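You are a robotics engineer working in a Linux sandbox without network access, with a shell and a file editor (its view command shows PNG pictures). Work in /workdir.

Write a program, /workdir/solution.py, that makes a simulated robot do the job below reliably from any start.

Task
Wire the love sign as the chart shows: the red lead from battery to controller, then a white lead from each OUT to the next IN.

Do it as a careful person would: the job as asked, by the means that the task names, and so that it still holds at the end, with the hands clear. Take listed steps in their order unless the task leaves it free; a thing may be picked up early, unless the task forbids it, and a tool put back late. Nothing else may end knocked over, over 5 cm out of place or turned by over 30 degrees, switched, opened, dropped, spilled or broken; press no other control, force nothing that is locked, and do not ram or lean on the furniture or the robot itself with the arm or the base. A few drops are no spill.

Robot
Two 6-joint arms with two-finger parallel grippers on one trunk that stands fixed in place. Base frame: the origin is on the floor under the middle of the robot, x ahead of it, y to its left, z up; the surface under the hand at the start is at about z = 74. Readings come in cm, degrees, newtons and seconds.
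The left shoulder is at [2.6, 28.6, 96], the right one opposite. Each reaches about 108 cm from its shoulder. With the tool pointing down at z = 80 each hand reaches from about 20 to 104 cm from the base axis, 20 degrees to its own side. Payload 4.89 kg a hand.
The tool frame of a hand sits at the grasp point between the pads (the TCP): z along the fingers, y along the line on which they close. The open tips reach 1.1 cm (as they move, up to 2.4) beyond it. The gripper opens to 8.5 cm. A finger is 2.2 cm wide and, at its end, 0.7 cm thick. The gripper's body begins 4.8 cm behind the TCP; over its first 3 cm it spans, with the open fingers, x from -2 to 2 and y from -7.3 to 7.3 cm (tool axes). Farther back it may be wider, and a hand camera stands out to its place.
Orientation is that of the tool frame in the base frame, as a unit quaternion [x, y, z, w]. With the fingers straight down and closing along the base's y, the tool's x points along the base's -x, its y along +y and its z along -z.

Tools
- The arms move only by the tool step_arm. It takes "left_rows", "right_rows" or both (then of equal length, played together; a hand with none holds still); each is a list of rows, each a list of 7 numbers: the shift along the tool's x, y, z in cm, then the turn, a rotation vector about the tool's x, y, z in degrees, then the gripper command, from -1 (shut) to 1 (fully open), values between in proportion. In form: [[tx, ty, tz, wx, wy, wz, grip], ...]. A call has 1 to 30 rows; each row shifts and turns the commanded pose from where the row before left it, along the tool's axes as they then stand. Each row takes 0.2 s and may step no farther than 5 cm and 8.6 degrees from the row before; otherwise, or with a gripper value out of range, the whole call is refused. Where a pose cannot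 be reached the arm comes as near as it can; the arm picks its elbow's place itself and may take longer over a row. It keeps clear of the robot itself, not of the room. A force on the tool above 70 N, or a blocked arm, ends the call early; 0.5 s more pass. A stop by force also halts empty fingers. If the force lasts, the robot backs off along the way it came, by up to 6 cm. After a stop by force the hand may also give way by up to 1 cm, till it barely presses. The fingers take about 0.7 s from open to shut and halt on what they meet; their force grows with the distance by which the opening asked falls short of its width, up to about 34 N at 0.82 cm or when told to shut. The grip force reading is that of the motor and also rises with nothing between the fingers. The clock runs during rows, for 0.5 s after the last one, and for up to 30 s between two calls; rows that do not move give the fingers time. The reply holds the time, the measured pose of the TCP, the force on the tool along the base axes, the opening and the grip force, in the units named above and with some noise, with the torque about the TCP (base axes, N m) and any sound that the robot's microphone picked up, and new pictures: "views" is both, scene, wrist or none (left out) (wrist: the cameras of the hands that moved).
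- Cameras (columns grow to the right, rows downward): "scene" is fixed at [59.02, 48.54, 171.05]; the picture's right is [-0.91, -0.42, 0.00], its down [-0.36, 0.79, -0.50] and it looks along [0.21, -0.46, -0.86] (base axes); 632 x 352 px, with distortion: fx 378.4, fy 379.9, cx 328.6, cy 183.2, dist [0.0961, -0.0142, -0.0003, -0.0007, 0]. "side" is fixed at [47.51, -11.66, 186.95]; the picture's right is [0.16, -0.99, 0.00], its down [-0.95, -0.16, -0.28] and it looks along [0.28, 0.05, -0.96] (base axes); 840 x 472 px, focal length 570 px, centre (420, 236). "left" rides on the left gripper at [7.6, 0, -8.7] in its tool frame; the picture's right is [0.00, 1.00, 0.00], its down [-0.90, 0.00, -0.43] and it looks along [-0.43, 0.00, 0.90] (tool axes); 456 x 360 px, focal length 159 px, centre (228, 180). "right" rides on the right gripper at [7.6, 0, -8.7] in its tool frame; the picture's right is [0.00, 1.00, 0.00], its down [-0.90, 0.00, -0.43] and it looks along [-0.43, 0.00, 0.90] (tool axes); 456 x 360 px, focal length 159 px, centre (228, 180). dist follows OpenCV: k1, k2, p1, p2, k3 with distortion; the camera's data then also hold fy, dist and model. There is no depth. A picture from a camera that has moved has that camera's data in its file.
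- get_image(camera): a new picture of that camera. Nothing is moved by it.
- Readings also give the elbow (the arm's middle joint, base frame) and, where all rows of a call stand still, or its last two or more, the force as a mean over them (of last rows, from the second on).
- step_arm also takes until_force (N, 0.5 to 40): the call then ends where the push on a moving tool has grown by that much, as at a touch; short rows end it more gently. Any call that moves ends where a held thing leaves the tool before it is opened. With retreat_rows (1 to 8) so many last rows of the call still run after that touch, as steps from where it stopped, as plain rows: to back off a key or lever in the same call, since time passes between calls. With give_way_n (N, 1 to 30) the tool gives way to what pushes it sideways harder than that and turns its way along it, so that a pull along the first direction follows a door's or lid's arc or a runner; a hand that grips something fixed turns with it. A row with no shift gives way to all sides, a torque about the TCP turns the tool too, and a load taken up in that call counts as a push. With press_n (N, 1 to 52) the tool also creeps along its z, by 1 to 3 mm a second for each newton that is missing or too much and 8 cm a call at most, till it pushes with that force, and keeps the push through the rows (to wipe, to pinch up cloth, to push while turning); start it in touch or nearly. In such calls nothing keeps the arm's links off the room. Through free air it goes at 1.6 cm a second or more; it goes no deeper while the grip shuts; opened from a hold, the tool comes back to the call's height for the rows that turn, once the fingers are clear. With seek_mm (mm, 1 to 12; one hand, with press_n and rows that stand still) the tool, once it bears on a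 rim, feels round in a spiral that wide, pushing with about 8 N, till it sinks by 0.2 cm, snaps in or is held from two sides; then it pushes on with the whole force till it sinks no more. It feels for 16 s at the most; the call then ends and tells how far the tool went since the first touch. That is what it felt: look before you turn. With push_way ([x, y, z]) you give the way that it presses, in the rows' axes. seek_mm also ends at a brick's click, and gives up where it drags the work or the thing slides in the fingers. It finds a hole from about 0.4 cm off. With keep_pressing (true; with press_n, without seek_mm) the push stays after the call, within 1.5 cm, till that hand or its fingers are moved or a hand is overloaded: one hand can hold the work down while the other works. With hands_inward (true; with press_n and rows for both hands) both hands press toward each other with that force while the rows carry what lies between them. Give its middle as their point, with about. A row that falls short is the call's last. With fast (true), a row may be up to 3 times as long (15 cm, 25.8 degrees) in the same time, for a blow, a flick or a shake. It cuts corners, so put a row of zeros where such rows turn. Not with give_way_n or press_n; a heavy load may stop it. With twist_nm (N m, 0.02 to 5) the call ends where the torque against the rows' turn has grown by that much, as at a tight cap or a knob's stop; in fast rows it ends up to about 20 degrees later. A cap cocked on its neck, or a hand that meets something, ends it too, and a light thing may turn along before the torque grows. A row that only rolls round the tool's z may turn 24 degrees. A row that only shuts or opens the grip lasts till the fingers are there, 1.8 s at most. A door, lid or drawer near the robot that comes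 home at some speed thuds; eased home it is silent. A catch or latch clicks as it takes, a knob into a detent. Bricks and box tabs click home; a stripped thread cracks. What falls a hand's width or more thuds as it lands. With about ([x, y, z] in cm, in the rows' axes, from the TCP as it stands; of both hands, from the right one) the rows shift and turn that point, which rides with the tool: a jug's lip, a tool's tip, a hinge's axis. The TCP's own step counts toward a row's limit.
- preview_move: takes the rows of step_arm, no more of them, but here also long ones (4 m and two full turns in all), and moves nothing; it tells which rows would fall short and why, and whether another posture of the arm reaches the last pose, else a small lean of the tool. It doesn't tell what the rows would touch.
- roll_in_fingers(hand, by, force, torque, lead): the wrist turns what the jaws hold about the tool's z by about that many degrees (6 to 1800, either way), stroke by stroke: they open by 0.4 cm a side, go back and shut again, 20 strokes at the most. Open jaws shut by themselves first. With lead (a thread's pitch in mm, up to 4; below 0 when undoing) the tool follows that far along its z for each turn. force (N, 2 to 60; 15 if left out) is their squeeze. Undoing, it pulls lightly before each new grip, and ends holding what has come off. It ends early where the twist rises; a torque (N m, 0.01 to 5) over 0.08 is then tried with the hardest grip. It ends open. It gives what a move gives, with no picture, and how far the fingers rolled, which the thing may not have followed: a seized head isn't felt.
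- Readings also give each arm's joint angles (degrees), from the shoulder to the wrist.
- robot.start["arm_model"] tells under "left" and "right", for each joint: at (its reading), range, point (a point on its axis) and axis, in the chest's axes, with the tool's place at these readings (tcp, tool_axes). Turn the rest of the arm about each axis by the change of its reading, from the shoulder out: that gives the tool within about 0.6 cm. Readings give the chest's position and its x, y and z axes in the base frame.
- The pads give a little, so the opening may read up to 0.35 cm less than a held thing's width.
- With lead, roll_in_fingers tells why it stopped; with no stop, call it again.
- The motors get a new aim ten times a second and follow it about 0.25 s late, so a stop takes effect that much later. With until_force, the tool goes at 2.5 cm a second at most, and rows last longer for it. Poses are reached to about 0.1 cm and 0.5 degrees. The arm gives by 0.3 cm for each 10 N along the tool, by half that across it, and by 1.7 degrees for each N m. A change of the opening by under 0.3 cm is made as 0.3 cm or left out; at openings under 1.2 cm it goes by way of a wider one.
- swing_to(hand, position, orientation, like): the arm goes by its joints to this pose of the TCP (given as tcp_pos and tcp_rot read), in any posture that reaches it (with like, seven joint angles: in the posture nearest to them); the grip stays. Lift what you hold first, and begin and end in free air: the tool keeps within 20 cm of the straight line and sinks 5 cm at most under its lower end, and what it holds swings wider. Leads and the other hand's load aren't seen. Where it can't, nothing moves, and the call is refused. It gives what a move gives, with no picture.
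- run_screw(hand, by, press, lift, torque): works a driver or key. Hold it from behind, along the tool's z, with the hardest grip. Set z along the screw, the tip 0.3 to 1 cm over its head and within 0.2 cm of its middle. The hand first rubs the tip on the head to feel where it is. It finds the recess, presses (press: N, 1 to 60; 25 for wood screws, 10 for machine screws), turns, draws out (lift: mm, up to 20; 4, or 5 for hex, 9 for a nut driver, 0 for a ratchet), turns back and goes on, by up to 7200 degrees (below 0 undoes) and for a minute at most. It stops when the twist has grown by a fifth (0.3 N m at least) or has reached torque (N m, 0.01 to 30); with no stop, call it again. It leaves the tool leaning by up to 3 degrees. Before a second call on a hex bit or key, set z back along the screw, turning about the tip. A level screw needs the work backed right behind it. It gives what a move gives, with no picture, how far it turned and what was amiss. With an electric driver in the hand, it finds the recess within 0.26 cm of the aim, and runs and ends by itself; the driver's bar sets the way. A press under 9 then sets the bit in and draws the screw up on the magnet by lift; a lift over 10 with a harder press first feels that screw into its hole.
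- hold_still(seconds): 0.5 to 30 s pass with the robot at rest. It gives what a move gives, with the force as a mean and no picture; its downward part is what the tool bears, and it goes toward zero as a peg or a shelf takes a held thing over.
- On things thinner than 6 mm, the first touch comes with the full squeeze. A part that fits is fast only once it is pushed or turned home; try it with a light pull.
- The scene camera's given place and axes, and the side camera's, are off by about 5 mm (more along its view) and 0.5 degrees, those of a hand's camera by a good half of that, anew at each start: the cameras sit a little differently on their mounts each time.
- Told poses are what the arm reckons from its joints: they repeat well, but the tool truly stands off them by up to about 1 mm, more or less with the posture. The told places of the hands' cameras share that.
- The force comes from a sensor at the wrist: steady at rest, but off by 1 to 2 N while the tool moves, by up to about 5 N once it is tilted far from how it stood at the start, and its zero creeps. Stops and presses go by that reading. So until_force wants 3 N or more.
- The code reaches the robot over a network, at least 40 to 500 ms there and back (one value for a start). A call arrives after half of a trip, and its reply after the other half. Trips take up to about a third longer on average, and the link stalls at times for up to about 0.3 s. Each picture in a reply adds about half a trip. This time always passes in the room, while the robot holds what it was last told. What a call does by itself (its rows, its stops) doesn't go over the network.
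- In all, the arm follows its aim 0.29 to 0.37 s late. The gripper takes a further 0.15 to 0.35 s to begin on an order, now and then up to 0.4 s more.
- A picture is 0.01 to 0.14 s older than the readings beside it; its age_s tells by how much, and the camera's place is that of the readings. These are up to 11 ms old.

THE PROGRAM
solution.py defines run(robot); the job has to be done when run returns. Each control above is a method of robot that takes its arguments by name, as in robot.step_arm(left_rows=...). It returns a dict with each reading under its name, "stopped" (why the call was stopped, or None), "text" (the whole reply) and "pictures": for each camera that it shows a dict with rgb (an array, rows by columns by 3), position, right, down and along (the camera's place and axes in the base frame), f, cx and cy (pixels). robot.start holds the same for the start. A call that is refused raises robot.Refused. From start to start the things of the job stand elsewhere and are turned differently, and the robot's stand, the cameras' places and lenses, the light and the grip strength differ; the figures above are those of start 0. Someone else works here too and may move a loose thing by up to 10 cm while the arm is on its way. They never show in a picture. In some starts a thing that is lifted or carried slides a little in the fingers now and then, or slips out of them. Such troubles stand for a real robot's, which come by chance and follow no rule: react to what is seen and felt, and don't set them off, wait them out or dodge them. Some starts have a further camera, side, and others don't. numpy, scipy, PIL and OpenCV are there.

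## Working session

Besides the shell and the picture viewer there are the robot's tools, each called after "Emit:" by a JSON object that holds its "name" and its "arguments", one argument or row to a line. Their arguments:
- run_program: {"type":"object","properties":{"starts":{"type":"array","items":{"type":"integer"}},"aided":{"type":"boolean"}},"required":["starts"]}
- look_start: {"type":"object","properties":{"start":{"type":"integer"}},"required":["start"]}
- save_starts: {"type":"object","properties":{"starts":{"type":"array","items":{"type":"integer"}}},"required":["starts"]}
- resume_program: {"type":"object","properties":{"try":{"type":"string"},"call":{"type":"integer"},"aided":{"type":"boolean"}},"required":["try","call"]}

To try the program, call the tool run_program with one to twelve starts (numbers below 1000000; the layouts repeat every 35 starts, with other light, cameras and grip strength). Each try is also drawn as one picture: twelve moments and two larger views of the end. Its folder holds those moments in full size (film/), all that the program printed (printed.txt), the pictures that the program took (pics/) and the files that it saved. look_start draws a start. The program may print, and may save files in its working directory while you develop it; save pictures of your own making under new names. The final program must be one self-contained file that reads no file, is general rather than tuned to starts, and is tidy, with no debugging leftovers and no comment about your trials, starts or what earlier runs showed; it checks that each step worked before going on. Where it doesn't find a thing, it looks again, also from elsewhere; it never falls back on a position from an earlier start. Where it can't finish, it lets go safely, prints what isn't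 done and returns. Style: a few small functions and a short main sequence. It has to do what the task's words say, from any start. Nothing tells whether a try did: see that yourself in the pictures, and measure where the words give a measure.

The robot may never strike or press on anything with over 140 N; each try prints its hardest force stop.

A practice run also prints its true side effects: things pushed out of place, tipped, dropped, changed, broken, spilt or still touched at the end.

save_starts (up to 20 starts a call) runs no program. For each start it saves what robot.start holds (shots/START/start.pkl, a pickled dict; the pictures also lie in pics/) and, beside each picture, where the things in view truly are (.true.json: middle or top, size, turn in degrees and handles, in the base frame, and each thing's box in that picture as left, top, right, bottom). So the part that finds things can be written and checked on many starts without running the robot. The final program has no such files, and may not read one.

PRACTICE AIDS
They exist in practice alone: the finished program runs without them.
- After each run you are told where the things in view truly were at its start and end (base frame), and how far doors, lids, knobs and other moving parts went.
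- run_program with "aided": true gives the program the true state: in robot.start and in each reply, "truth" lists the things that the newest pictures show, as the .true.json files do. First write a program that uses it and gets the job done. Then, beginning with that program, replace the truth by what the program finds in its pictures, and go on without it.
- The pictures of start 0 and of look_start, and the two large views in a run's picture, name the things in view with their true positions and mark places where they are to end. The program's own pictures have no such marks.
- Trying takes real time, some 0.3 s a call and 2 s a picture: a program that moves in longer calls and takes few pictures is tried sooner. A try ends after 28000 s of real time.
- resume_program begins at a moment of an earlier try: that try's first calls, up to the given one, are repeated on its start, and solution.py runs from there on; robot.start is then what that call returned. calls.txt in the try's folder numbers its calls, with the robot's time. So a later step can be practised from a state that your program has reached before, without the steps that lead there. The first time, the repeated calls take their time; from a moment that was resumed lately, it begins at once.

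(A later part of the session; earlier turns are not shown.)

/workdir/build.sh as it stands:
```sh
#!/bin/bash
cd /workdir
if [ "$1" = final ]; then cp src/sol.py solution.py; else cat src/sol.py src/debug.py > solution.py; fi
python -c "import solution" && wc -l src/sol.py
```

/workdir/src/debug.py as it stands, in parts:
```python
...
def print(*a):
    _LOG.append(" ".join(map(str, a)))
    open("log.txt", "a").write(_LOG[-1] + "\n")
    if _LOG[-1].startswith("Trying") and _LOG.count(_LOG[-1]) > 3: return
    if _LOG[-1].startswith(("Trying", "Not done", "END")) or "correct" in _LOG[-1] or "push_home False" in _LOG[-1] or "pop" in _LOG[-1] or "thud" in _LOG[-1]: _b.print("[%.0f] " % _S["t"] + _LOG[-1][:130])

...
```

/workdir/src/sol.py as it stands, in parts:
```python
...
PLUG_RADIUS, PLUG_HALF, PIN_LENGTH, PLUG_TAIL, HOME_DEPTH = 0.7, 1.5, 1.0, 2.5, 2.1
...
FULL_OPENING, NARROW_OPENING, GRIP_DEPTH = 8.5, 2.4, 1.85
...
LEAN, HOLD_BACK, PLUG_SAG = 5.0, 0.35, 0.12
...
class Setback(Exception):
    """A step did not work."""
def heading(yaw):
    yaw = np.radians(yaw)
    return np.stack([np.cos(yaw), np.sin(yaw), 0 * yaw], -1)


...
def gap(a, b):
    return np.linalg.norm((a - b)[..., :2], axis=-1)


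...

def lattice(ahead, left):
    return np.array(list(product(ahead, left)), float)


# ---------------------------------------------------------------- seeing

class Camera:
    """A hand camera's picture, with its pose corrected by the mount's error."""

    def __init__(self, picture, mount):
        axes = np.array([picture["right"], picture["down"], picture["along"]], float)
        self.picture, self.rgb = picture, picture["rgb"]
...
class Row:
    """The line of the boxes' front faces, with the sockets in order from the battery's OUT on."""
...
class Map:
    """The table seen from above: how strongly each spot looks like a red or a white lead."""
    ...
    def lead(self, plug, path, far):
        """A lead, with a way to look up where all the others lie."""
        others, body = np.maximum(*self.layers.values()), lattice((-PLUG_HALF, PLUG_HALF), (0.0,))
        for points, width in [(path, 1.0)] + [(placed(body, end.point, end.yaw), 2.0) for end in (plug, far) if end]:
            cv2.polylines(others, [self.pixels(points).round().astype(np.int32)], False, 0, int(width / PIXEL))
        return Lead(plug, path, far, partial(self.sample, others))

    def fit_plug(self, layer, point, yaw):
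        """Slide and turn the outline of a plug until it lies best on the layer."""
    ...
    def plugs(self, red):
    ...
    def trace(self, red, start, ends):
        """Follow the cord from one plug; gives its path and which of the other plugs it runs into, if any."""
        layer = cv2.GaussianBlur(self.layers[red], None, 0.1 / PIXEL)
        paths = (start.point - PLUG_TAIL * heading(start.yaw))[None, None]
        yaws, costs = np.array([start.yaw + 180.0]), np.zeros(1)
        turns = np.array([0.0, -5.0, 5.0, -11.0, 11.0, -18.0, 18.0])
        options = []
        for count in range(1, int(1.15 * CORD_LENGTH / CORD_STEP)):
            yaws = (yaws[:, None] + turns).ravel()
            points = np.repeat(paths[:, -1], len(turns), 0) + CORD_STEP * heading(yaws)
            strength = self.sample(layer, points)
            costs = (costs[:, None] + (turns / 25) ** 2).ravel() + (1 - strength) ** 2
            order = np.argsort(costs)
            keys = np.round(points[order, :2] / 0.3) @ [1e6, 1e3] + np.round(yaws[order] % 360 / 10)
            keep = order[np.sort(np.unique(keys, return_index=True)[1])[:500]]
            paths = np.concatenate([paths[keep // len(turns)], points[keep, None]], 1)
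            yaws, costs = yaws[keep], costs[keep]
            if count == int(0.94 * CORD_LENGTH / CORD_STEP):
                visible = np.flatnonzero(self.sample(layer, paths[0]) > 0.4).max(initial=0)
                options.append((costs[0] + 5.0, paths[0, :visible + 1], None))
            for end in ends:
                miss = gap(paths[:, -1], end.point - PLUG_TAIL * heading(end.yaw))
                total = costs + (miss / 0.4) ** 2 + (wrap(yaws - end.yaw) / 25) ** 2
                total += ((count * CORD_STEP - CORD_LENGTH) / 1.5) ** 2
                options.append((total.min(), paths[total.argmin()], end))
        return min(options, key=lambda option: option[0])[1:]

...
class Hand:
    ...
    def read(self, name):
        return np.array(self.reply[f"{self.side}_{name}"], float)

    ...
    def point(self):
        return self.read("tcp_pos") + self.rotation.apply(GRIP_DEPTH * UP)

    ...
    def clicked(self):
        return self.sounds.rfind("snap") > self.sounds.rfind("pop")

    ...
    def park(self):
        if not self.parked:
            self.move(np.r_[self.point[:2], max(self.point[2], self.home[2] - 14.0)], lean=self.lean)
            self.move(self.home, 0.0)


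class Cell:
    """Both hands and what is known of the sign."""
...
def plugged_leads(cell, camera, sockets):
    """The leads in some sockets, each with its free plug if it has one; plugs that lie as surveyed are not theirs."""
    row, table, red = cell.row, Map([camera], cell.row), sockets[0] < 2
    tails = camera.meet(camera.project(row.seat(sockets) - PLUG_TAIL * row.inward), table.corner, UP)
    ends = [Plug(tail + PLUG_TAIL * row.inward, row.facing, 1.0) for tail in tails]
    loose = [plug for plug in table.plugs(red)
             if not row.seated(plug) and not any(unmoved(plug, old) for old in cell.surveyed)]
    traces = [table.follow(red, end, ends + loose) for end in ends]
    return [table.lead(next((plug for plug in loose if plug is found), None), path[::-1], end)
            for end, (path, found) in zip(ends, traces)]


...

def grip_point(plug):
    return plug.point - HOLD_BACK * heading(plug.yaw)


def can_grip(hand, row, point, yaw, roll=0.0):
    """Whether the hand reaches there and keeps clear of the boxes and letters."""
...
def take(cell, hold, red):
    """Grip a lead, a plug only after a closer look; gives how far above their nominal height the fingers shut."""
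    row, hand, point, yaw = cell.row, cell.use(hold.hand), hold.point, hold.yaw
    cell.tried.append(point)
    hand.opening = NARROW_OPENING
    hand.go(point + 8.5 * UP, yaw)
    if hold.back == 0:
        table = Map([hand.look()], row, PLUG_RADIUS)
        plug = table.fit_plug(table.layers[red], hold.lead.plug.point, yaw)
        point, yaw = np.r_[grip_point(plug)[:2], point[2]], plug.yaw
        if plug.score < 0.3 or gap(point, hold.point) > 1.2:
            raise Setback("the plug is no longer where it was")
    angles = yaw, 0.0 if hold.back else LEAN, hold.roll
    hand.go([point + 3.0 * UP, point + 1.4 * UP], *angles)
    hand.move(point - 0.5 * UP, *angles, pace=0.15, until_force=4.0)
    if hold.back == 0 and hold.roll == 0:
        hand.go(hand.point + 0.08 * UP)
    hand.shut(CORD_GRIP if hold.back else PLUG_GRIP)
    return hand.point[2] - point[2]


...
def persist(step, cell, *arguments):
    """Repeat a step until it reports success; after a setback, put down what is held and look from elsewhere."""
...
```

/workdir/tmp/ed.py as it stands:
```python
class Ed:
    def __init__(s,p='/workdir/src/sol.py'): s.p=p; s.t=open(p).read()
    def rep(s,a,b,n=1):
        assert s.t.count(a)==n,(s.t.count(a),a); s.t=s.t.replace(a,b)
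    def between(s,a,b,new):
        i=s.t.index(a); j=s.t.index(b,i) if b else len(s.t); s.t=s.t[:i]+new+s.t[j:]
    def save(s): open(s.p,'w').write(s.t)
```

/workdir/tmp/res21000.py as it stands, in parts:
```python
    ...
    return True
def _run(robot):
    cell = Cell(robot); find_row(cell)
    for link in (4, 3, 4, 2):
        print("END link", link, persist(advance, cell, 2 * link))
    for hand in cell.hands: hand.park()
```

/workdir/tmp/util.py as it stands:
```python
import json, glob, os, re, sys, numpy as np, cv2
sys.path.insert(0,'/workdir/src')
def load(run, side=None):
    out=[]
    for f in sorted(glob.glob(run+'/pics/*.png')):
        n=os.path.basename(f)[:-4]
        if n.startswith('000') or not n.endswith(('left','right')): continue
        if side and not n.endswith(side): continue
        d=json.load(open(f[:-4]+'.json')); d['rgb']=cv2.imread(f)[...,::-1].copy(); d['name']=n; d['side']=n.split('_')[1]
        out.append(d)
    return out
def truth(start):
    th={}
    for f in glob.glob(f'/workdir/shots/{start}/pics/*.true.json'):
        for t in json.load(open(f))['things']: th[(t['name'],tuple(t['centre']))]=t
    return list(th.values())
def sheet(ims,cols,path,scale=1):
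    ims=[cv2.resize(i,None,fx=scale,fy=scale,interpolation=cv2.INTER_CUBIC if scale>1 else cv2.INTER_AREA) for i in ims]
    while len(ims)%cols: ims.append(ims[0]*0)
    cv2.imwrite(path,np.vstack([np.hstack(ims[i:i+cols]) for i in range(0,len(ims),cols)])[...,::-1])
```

```bash
cd /workdir
sed -n '/advance  6/,$p' runs/044_start700037/log.txt | grep -v "costs\|w 2.4" | head -92 | cut -c1-170
```

```text
[446 c231] advance  6
     in 6 [ 85.04 -14.69  76.22]
     in 7 [ 85.   -21.29  76.22]
[449 c233] plug_first  6
     map10 (72.17,-41.76,-90,s0.93) (72.65,-12.06,88,s0.92) (60.91,3.90,81,s0.74)
[468 c245] take  hold(right 72.17,-41.41,-90 back 0.0 roll 0) False
     send right [ 72.1  -41.67  74.74] F [0.2 0.1 1.1] w 1.4  
     -> take 0.02
[484 c253] lay hold(right 72.17,-41.41,-90 back 0.0 roll 0)  [ 79.54 -14.69  79.22] 65.01
[484 c253] hoist hold(right 72.17,-41.41,-90 back 0.0 roll 0) 
     send right [ 72.19 -41.45 108.27] F [0.2 0.4 0. ] w 1.4  
[515 c260] push_home right  6 0.02
     socket 6 [ 85.05 -14.7   76.22] True looks 1
     send right [ 83.43 -14.73  76.39] F [-1.8  0.3  0.4] w 1.4 touch snap
     -> push_home True
     -> advance False
[529 c268] advance  6
     in 6 plug(83.30,-14.68,2,s0.84)
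     in 7 [ 84.95 -21.3   76.22]
     map11 (66.25,-35.79,-113,s0.88) (60.98,4.66,-100,s0.85)
[531 c270] plug_second  7 
[531 c270] take  hold(right 66.38,-35.47,-113 back 0.0 roll 0) False
     send right [ 66.4  -35.57  74.7 ] F [0.5 0.1 1. ] w 1.37  
     -> take -0.02
[546 c277] push_home right  7 -0.02
     socket 7 [ 85.   -21.28  76.22] True looks 1
     send right [ 83.39 -21.2   76.34] F [-3.3  0.5  0.2] w 1.37 touch snap
     -> push_home True
     -> advance False
[562 c285] advance  6
     in 6 plug(83.35,-14.68,2,s0.85)
     in 7 plug(83.35,-21.23,-1,s0.88)
     map12 (60.99,4.67,-100,s0.86)
     -> advance True
[564 c287] advance  8
     in 8 [ 84.96 -27.72  76.22]
     in 9 [ 85.03 -34.68  76.22]
[567 c289] plug_first  8
     map13 (60.92,3.91,80,s0.68)
[584 c301] take  hold(right 60.86,3.57,80 back 0.0 roll 0) False
     send right [61.04  3.89 74.72] F [0.  0.9 1.1] w 1.37  
     -> take 0.00
[601 c309] lay hold(right 60.86,3.57,80 back 0.0 roll 0)  [ 79.46 -27.73  79.22] 65.01
[601 c309] hoist hold(right 60.86,3.57,80 back 0.0 roll 0) 
     send right [ 61.08   3.75 107.7 ] F [0.1 0.6 0.4] w 1.37  
[633 c316] push_home right  8 0.00
     socket 8 [ 85.05 -27.71  76.22] True looks 1
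     send right [ 82.17 -27.58  76.  ] F [-6.5 -1.4  2.1] w 1.37 touch 
     send right [ 82.35 -27.58  76.04] F [-24.8  -2.9   6.4] w 1.37  
     send right [ 82.38 -27.57  76.18] F [-24.4  -1.8   6.2] w 1.37  
     send right [ 82.37 -27.6   76.32] F [-22.   -0.7   5.7] w 1.37  
     send right [ 82.39 -27.6   75.89] F [-29.3  -1.8   4.7] w 1.37  
     SHORT right [ 81.4  -27.71  76.59] [ 0.68  0.18 -0.23] [  0.7  48.4   0.   77.5 132.   89.6   0.7]
     send right [ 82.23 -27.85  76.79] F [-9.1 -1.   2.3] w 1.37 touch 
     send right [ 82.39 -27.88  76.84] F [-24.8  -1.8   3.4] w 1.37  
     send right [ 82.39 -27.86  76.97] F [-24.1  -1.8   4.5] w 1.37  
     send right [ 82.4  -27.85  77.07] F [-22.1   0.    3.8] w 1.37  
     send right [ 82.4  -27.88  76.65] F [-27.6  -0.9   4.4] w 1.37  
     SHORT right [ 81.4  -27.71  76.09] [ 0.79 -0.13  0.38] [  0.7  48.4   0.   77.5 132.3  90.3   1. ]
     send right [ 82.25 -27.53  75.8 ] F [-8.8  0.7  2.9] w 1.37 touch 
     send right [ 82.39 -27.55  75.84] F [-22.9   0.6   4.5] w 1.37  
     send right [ 82.4  -27.56  75.96] F [-23.1   0.9   4. ] w 1.37  
     send right [ 82.4  -27.55  76.12] F [-22.4   0.6   4.8] w 1.37  
     send right [ 82.42 -27.54  75.7 ] F [-29.8   0.1   5. ] w 1.37  
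     SHORT right [ 78.4  -27.71  79.34] [ 0.84 -0.09 -0.03] [  0.5  42.8   0.   83.1 132.2  89.7   0.2]
     -> push_home False
[678 c341] lay hold(right 60.86,3.57,80 back 0.0 roll 0)  [66.    4.01 74.82] 90.01
[678 c341] hoist hold(right 60.86,3.57,80 back 0.0 roll 0) 
     send right [ 75.85 -27.86 107.87] F [-0.3  0.1  0.1] w 1.37  
     -> advance False
[708 c350] advance  8
     in 8 [ 85.03 -27.81  76.22]
     in 9 [ 85.06 -34.74  76.22]
[712 c352] plug_first  8
     map14 (68.22,-13.62,-98,s0.91)
[730 c364] take  hold(right 68.27,-13.27,-98 back 0.0 roll 0) False
     send right [ 68.22 -13.34  74.74] F [ 0.1 -0.2  1. ] w 1.37  
     -> take 0.02
[746 c372] lay hold(right 68.27,-13.27,-98 back 0.0 roll 0)  [ 79.53 -27.81  79.22] 65.01
[746 c372] hoist hold(right 68.27,-13.27,-98 back 0.0 roll 0) 
     send right [ 82.45  -2.06 108.03] F [-0.2 -0.3  0.2] w 1.37  
[777 c378] push_home right  8 0.02
     socket 8 [ 85.11 -27.76  76.22] True looks 1
     send right [ 83.39 -27.74  76.34] F [-1.7  0.6  0.5] w 1.37 touch snap
     -> push_home True
     -> advance False
[792 c386] advance  8
     in 8 plug(83.34,-27.71,0,s0.87)
     in 9 [ 85.06 -34.67  76.22]
     map15
[794 c388] plug_second  9 
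[794 c388] take  hold(right 80.88,-43.44,-55 back 6.0 roll 0) False
```

```bash
cd /workdir && sed -n '/\[792 c386/,$p' runs/044_start700037/log.txt | head -36 | cut -c1-170; python3 - <<'E'
import sys; sys.path.insert(0,'tmp')
from util import *
run='runs/044_start700037'
calls=[int(l.split()[0]) for l in open(run+'/calls.txt') if 'get_image' in l]
P=[p for p in load(run) if len(p['name'].split('_')[0])==3]
D=dict(zip(calls,P))
ks=[c for c in calls if 386<c<440]
print([(c,D[c]['name'],np.round(D[c]['position']).tolist()) for c in ks])
left=[c for c in calls if 289<c<=301 and D[c]['side']=='left']
sel=[left[0]]+[c for c in ks if D[c]['position'][2]>103][:5]
sheet([D[c]['rgb'][:230] for c in sel],3,'tmp/a.png',1.1); print(sel)
E
```

```text
[792 c386] advance  8
     in 8 plug(83.34,-27.71,0,s0.87)
     in 9 [ 85.06 -34.67  76.22]
     map15
[794 c388] plug_second  9 
[794 c388] take  hold(right 80.88,-43.44,-55 back 6.0 roll 0) False
     send right [ 80.86 -43.38  75.03] F [-0.7  0.3  1.1] w 2.45 touch 
     send right [ 80.86 -43.38  75.04] F [-0.4  0.2  1.3] w 0.25  
     -> take 0.32
     costs plug(85.58,-45.34,15,s0.77) [ 0  2  5  8 10 12 15 18 20 23 25 28 30 33]
     send right [ 71.76 -40.92  75.11] F [0.  0.  1.7] w 2.45  
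     -> advance False
[810 c396] advance  8
     in 8 plug(83.34,-27.78,0,s0.84)
     in 9 [ 85.07 -34.71  76.22]
     map16 (73.46,-46.30,-23,s0.76)
     map17 (73.50,-46.17,-22,s0.82)
[817 c400] plug_second  9 
[817 c400] take  hold(right 71.62,-43.19,-90 back 6.0 roll 0) False
     send right [ 71.64 -43.21  74.53] F [-0.2  0.3  2.1] w 2.45 touch 
     send right [ 71.63 -43.21  74.56] F [-0.5 -0.1  1.1] w 0.29  
     -> take -0.16
     costs None [ 75   9 115   8  83  12  15  98  35 118  25  81  30  33]
     send right [ 67.77 -37.41  74.66] F [-0.4  0.1  1.8] w 2.38  
     -> advance False
[834 c408] advance  8
     in 8 plug(83.34,-27.68,2,s0.84)
     in 9 [ 85.1  -34.68  76.22]
     map18 (68.41,-41.16,-34,s0.79)
     map19 (68.33,-41.13,-34,s0.80)
[841 c412] plug_second  9 
[841 c412] take  hold(right 66.66,-38.23,-100 back 7.0 roll 0) False
     send right [ 66.64 -38.21  74.54] F [-0.8  0.   2.1] w 2.38 touch 
     send right [ 66.63 -38.2   74.54] F [-0.5  0.   1.8] w 0.29  
     -> take -0.18
     costs None [ 4 26  5 25 10 14 15 41 85 23 80 28 40 33]
[(388, '439_right', [62.0, -40.0, 105.0]), (398, '449_right', [62.0, -40.0, 105.0]), (400, '451_right', [62.0, -46.0, 105.0]), (410, '462_right', [62.0, -40.0, 105.0]), (412, '464_right', [62.0, -41.0, 105.0]), (422, '474_right', [62.0, -40.0, 105.0]), (424, '476_right', [62.0, -43.0, 105.0]), (434, '487_right', [62.0, -40.0, 105.0]), (436, '489_right', [58.0, -33.0, 91.0]), (438, '491_right', [58.0, -19.0, 90.0])]
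[299, 388, 398, 400, 410, 412]
```

View /workdir/tmp/a.png

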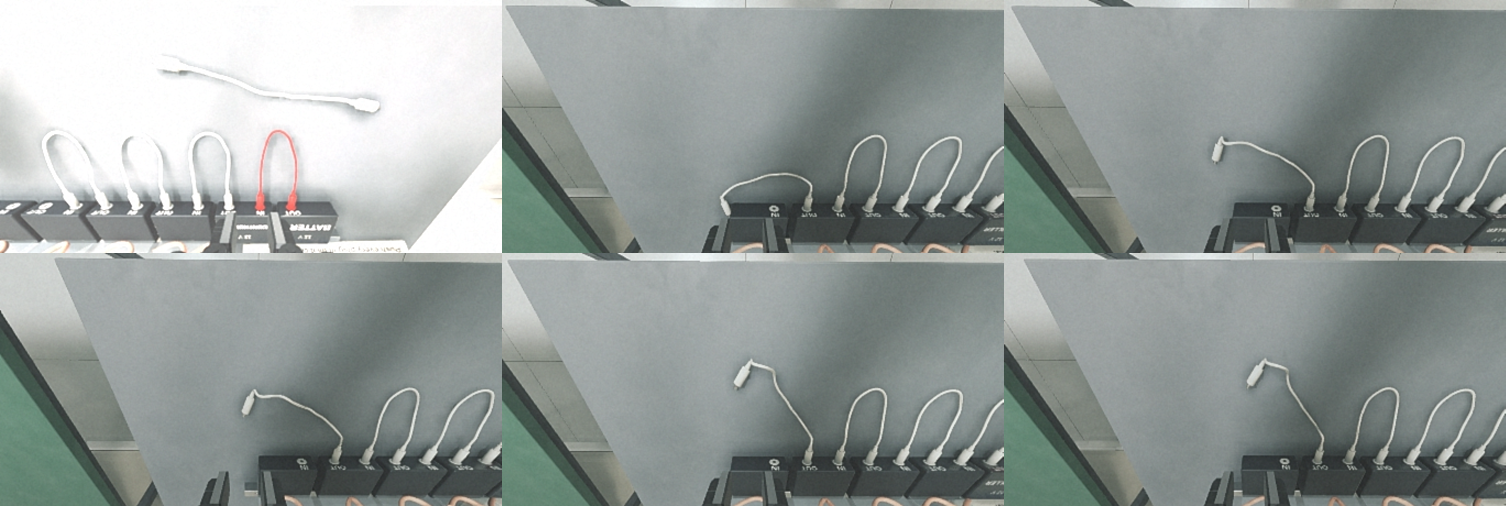

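```bash
cd /workdir && sed -n '/\[841 c412\] take/,$p' runs/044_start700037/log.txt | head -24 | cut -c1-150; cat > tmp/glare.py <<'E'
import sys; sys.path.insert(0,'tmp')
from util import *
import sol
def contrast(cap):
    def f(view):
        P=sol.PIXEL
        ground = cv2.medianBlur(view, int(5.5 / P) | 1).astype(np.float32) + 1
        view = cv2.GaussianBlur(view.astype(np.float32), None, 0.6) + 1
        disc = cv2.getStructuringElement(cv2.MORPH_ELLIPSE, (int(3.0 / P) | 1,) * 2)
        grey = np.maximum(np.minimum(ground[..., 1],cap), cv2.morphologyEx(view[..., 1], cv2.MORPH_OPEN, disc))
        headroom = np.clip(252 - grey, 14, 0.27 * grey)
        white = (view[..., 1] - grey) / headroom
        red = ground[..., 1] / ground[..., 0] - view[..., 1] / view[..., 0]
        return {True: np.clip((red - 0.06) / 0.25, 0, 1), False: np.clip((white - 0.185) / 0.815, 0, 1)}
    return staticmethod(f)
def setup(run):
    txt=open(run+'/log.txt').read()
    ms=[np.array(eval(m)) for m in re.findall(r'calibrate \(array\((\[.*?\])\)',txt)]
    so={}
    for m in re.finditer(r'(?:socket|in) (\d) \[\s*([-\d.]+)\s+([-\d.]+)\s+([-\d.]+)',txt): so.setdefault(int(m[1]),[float(m[i]) for i in (2,3,4)])
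    calls=[int(l.split()[0]) for l in open(run+'/calls.txt') if 'get_image' in l]
    P=sorted(load(run),key=lambda p:int(p['name'].split('_')[0]))
    return {c:sol.Camera(p,ms[p['side']=='right']) for c,p in zip(calls,P)}, sol.Row([so[i] for i in range(10)]), txt
if __name__=='__main__':
    C,row,txt=setup('runs/044_start700037')
    starts=[int(m) for m in re.findall(r'c(\d+)\] plug_first',txt)]
    ims=[]
    for c0 in (starts[1],starts[4]):
        cams=[C[c] for c in C if c0<c<=c0+12]
        for cap in (256,235,220):
            sol.Map.contrast=contrast(cap)
            M=sol.Map(cams,row)
            print(c0,cap,[(*np.round(q.point[:2],1).tolist(),round(q.yaw),round(float(q.score),2)) for q in M.plugs(False) if q.point[0]<82])
            im=(M.layers[False][::-1,::-1][100:340,200:720]*255).astype(np.uint8); im[-1]=im[:,-1]=128; ims.append(np.dstack([im]*3))
    sheet(ims,3,'tmp/a.png')
E
python3 tmp/glare.py
```

```text
[841 c412] take  hold(right 66.66,-38.23,-100 back 7.0 roll 0) False
     send right [ 66.64 -38.21  74.54] F [-0.8  0.   2.1] w 2.38 touch 
     send right [ 66.63 -38.2   74.54] F [-0.5  0.   1.8] w 0.29  
     -> take -0.18
     costs None [ 4 26  5 25 10 14 15 41 85 23 80 28 40 33]
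     send right [ 71.91 -39.87  74.71] F [-0.5  0.1  1.7] w 2.45  
     -> advance False
[858 c420] advance  8
     in 8 plug(83.34,-27.68,2,s0.84)
     in 9 [ 85.08 -34.69  76.22]
     map20 (73.01,-42.26,-11,s0.79)
     map21 (73.02,-42.20,-11,s0.81)
[864 c424] plug_second  9 
[864 c424] take  hold(right 70.69,-39.28,-86 back 9.0 roll 0) False
     send right [ 70.65 -39.29  74.55] F [-0.4  0.2  2.1] w 2.45 touch 
     send right [ 70.66 -39.3   74.56] F [-0.3  0.   1.9] w 0.25  
     -> take -0.16
     costs None [ 9  5 18  8 17 13 15 67 47 63 32 51 31 33]
     send right [ 70.6  -36.42  74.66] F [-0.8 -0.5  1.7] w 2.41  
     -> advance False
[882 c432] advance  8
     socket 8 [ 85.11 -27.68  76.22] False looks 6
Trying again: a socket is not in sight
[898 c446] advance  8
121 256 [(72.0, -41.7, -91, 0.93), (71.4, -2.6, -105, 0.93), (72.5, -12.0, 89, 0.92), (65.5, -6.4, 106, 0.89), (75.1, 26.8, 92, 0.88), (66.0, 33.6, 80, 0.84), (73.9, -35.2, -74, 0.83), (60.9, 3.9, 81, 0.7)]
121 235 [(72.0, -41.7, -91, 0.93), (71.4, -2.6, -105, 0.93), (72.5, -12.0, 89, 0.92), (65.5, -6.4, 106, 0.89), (61.0, 4.3, -100, 0.88), (75.1, 26.8, 92, 0.88), (66.0, 33.6, 80, 0.87), (73.9, -35.2, -74, 0.83)]
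121 220 [(72.0, -41.7, -91, 0.93), (71.4, -2.6, -105, 0.93), (72.5, -12.0, 89, 0.92), (65.5, -6.4, 106, 0.89), (66.0, 33.6, 80, 0.89), (61.0, 4.3, -100, 0.88), (75.0, 26.8, 92, 0.88), (73.9, -35.2, -74, 0.83)]
289 256 [(60.9, 3.9, 80, 0.69)]
289 235 [(66.0, 33.6, 80, 0.9), (61.0, 4.3, -100, 0.89)]
289 220 [(66.0, 33.6, 80, 0.89), (61.0, 4.3, -100, 0.89)]
```

View /workdir/tmp/a.png

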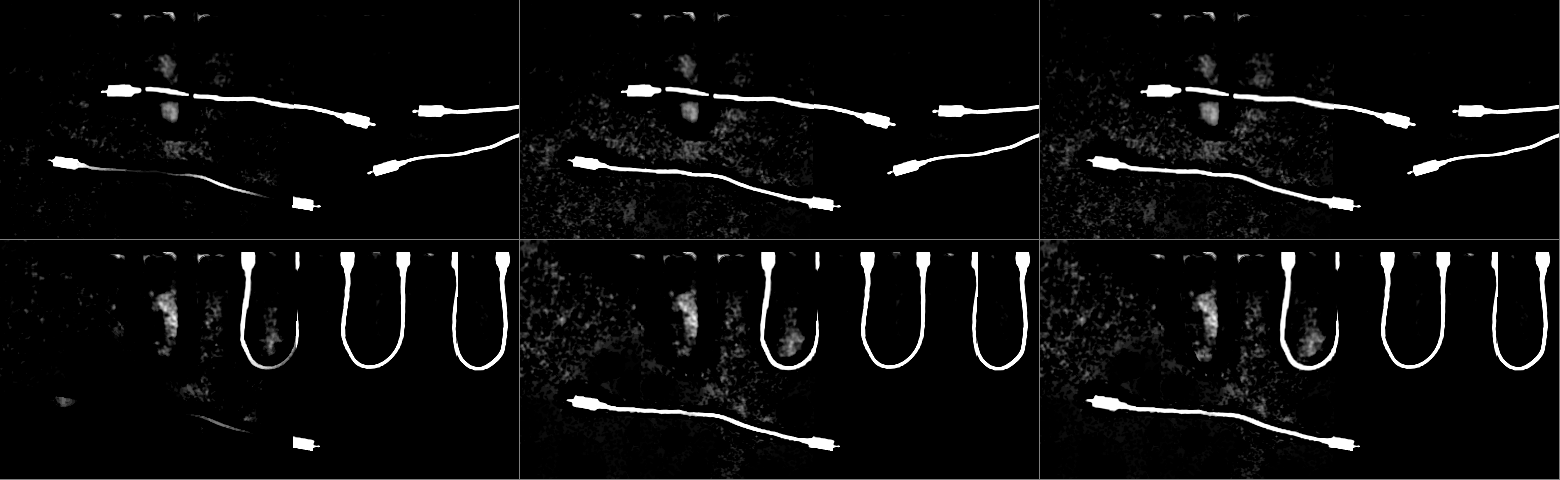

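```bash
cd /workdir && python3 - <<'E'
import sys; sys.path.insert(0,'tmp')
from glare import *
C,row,txt=setup('runs/044_start700037')
sheet([C[c].rgb[60:260,80:400] for c in (424,434,436)],3,'tmp/a.png',1.5)
E
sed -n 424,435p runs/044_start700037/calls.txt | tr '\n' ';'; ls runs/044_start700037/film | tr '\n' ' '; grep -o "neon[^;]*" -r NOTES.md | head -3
```

```text
(no output)
```

View /workdir/tmp/a.png

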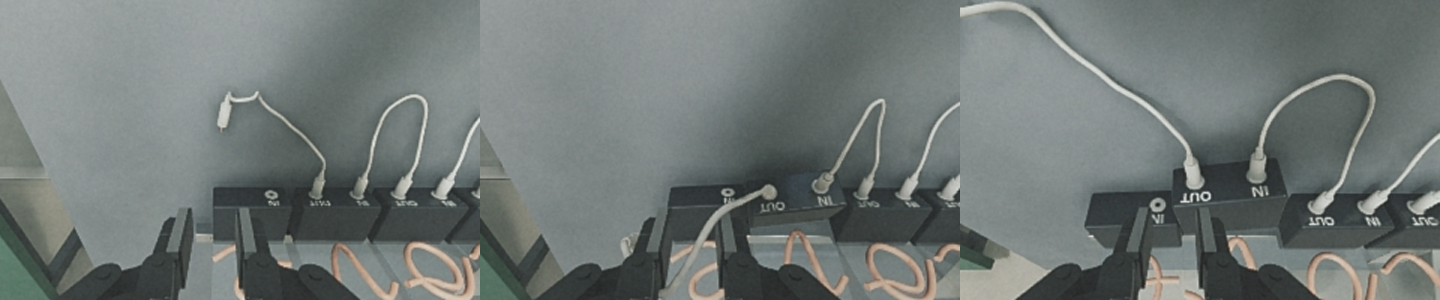

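```bash
cd /workdir && python3 - <<'E'
import sys; sys.path.insert(0,'tmp')
from ed import Ed
e=Ed()
e.rep('''        grey = np.maximum(ground[..., 1], cv2.morphologyEx(view[..., 1], cv2.MORPH_OPEN, disc))
        headroom = np.clip(252 - grey, 14, 0.27 * grey)  # on a glaring table, white is clipped
        white = (view[..., 1] - grey) / headroom
''','''        # On a glaring table white is clipped, and a lead shows only against its own shadow.
        grey = np.maximum(np.minimum(ground[..., 1], 235), cv2.morphologyEx(view[..., 1], cv2.MORPH_OPEN, disc))
        white = (view[..., 1] - grey) / np.clip(252 - grey, 14, 0.27 * grey)
''')
e.save()
E
cat > tmp/flip.py <<'E'
import sys; sys.path.insert(0,'tmp')
from glare import *
from multiprocessing import Pool
def f(run):
    try: C,row,txt=setup(run)
    except Exception as x: return []
    out=[]
    for m in re.finditer(r'c(\d+)\] take  hold\((\w+) ([-\d.]+),([-\d.]+),([-\d]+) back 0.0 roll [-\d]+\) (\w+)',txt):
        c=min(k for k in C if k>int(m[1])); yaw=float(m[5]); p=np.array([float(m[3]),float(m[4]),row.table+.5])+.35*sol.heading(yaw)
        if c>int(m[1])+5: continue
        M=sol.Map([C[c]],row,sol.PLUG_RADIUS); a,b=[M.fit_plug(M.layers[m[6]=='True'],p,yaw+t) for t in (0,180.)]
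        out.append((round(float(b.score-a.score),2),round(float(a.score),2),run[5:],c,m[6]))
    return out
if __name__=='__main__':
    runs=[r for r in sorted(glob.glob('runs/0*')) if r[5:8] in('026','028','035','037','038','044') and os.path.exists(r+'/log.txt')]
    with Pool(2) as P: R=sorted(sum(P.map(f,runs),[]))
    print(len(R),np.percentile([r[0] for r in R],[0,10,50,90,99]))
    for r in R[-7:]: print(r)
    print(sorted(r[1] for r in R)[:8])
E
time python3 tmp/flip.py
```

```text
666 [-0.17   -0.16   -0.15   -0.12   -0.1065]
(-0.1, 0.76, '035_start21004', 250, 'False')
(-0.1, 0.8, '026_start72', 177, 'False')
(-0.1, 0.8, '037_start30031', 331, 'False')
(-0.07, 0.71, '037_start30034', 246, 'False')
(-0.07, 0.73, '026_start74', 241, 'False')
(-0.05, 0.79, '044_start700037', 135, 'False')
(0.06, 0.81, '044_start700037', 305, 'False')
[0.71, 0.73, 0.73, 0.75, 0.76, 0.76, 0.77, 0.77]
real	1m4.855s
user	1m51.905s
sys	0m5.215s
```

```bash
cd /workdir && python3 - <<'E'
import sys; sys.path.insert(0,'tmp')
from ed import Ed
e=Ed()
e.rep('''        plug = table.fit_plug(table.layers[red], hold.lead.plug.point, yaw)
        point, yaw = np.r_[grip_point(plug)[:2], point[2]], plug.yaw
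        if plug.score < 0.3 or gap(point, hold.point) > 1.2:
            raise Setback("the plug is no longer where it was")
''','''        plug, reverse = (table.fit_plug(table.layers[red], hold.lead.plug.point, way) for way in (yaw, yaw + 180.0))
        point, yaw = np.r_[grip_point(plug)[:2], point[2]], plug.yaw
        if plug.score < max(0.3, reverse.score) or gap(point, hold.point) > 1.2:
            raise Setback("the plug does not lie as it was seen")
''')
e.rep('''    return [table.lead(next((plug for plug in loose if plug is found), None), path[::-1], end)
            for end, (path, found) in zip(ends, traces)]
''','''    return [table.lead(free_plug(loose, path, found), path[::-1], end) for end, (path, found) in zip(ends, traces)]


def free_plug(loose, path, found):
    """The loose plug that a cord was traced into, or else one whose tail lies at the kink where the trace ended."""
    if found:
        return next((plug for plug in loose if plug is found), None)
    return next((plug for plug in loose if gap(tail_point(plug), path[-1]) < 3.0), None)
''')
e.rep('''def grip_point(plug):
    return plug.point - HOLD_BACK * heading(plug.yaw)


''','')
e.rep('''def lattice(ahead, left):
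    return np.array(list(product(ahead, left)), float)
''','''def lattice(ahead, left):
    return np.array(list(product(ahead, left)), float)


def grip_point(plug):
    return plug.point - HOLD_BACK * heading(plug.yaw)


def tail_point(plug):
    return plug.point - PLUG_TAIL * heading(plug.yaw)
''')
e.rep('paths = (start.point - PLUG_TAIL * heading(start.yaw))[None, None]','paths = tail_point(start)[None, None]')
e.rep('miss = gap(paths[:, -1], end.point - PLUG_TAIL * heading(end.yaw))','miss = gap(paths[:, -1], tail_point(end))')
e.save()
from glare import *
import importlib; importlib.reload(sol)
C,row,txt=setup('runs/044_start700037')
row.clicked[:9]=True
class K: pass
cell=K(); cell.row=row; cell.surveyed=[]
for c in (388,398,400,410,412,422,424):
    l,=sol.plugged_leads(cell,C[c],[8]); print(c,l.plug and (l.plug.point.round(1),round(l.plug.yaw), round(sol.gap(sol.tail_point(l.plug),l.path[0]),1)),len(l.path))
ms=re.findall(r'calibrate \(array\((\[.*?\])\)',txt)
open('tmp/res.py','w').write(f'''

def _run(robot):
    cell = Cell(robot)
    cell.hands[0].mount = np.array({ms[0]}); cell.hands[1].mount = np.array({ms[1]})
    cell.row = Row({row.sockets.tolist()})
    cell.row.clicked[:9] = True
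    cell.hands[1].yaw, cell.hands[1].lean, cell.hands[1].opening = 0.0, 5.0, NARROW_OPENING
    for link in (4, 3, 4):
        print("END link", link, persist(advance, cell, 2 * link))
    for hand in cell.hands: hand.park()
''')
E
awk 'length>120{print FILENAME": "FNR": "length}' src/sol.py; ./build.sh && cat tmp/res.py >> solution.py; cp src/sol.py src/sol_v20.py
```

```text
388 (array([ 85.6, -45.4,  74.5]), 14, np.float64(0.5)) 47
398 (array([ 73.4, -46.3,  74.5]), -23, np.float64(1.2)) 48
400 (array([ 73.5, -46.2,  74.5]), -22, np.float64(0.9)) 48
410 (array([ 68.4, -41.2,  74.5]), -34, np.float64(2.2)) 48
412 (array([ 68.3, -41.1,  74.5]), -35, np.float64(2.2)) 48
422 None 48
424 None 48
872 src/sol.py
```

Emit:
{"name": "resume_program", "arguments": {
  "try": "044_start700037",
  "call": 386
}}

```text
start 700037: the program ran to its end; ended at 852 s after 35 calls; force stops 0; side effects: none; picture: runs/045_start700037/film.png
truly, at the start (base frame, cm): red lead middle [79.9, 25.1, 74.4]; red plug middle [76.7, 39.6, 74.7], turned 10.0 degrees; red plug middle [82.0, 10.3, 74.7], turned -170.0 degrees; white lead middle [74.2, 12.1, 74.4]; white plug middle [75.1, 26.9, 74.7], turned 4.0 degrees; white plug middle [71.4, -2.6, 74.7], turned 164.0 degrees; white lead middle [64.1, 18.8, 74.3]; white plug middle [66.1, 33.6, 74.7], turned -10.0 degrees; white plug middle [61.1, 4.2, 74.7], turned 170.0 degrees; white lead middle [69.2, -20.8, 74.4]; white plug middle [65.5, -6.3, 74.7], turned -164.0 degrees; white plug middle [73.8, -35.0, 74.7], turned 16.0 degrees; white lead middle [72.8, -26.9, 74.3]; white plug middle [72.6, -11.9, 74.7], turned -1.0 degrees; white plug middle [72.0, -41.8, 74.7], turned 179.0 degrees; sign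 battery middle [89.2, 27.5, 76.6], turned -90.0 degrees
truly, at the end (base frame, cm): red lead middle [75.1, 20.8, 76.0]; red plug middle [83.5, 24.2, 76.3], turned -91.0 degrees; red plug middle [83.5, 17.7, 76.3], turned -90.0 degrees; white lead middle [75.3, 8.1, 75.1]; white plug middle [83.5, 11.2, 76.3], turned -90.0 degrees; white plug middle [83.5, 4.8, 76.2], turned -91.0 degrees; white lead middle [76.9, -31.2, 76.7]; white plug middle [83.5, -27.7, 76.3], turned -90.0 degrees; white plug middle [83.5, -34.7, 76.3], turned -89.0 degrees; white lead middle [75.4, -4.7, 75.1]; white plug middle [83.5, -1.7, 76.3], turned 90.0 degrees; white plug middle [83.5, -8.2, 76.3], turned -94.0 degrees; white lead middle [75.3, -18.0, 75.2]; white plug middle [83.5, -21.3, 76.3], turned 90.0 degrees; white plug middle [83.5, -14.7, 76.3], turned -65.0 degrees
[842] END link 4 True
[844] END link 3 True
[847] END link 4 True
[852] END sim 852 s real 32 s calls 35
```

```bash
cd /workdir && ./build.sh
```

```text
872 src/sol.py
```

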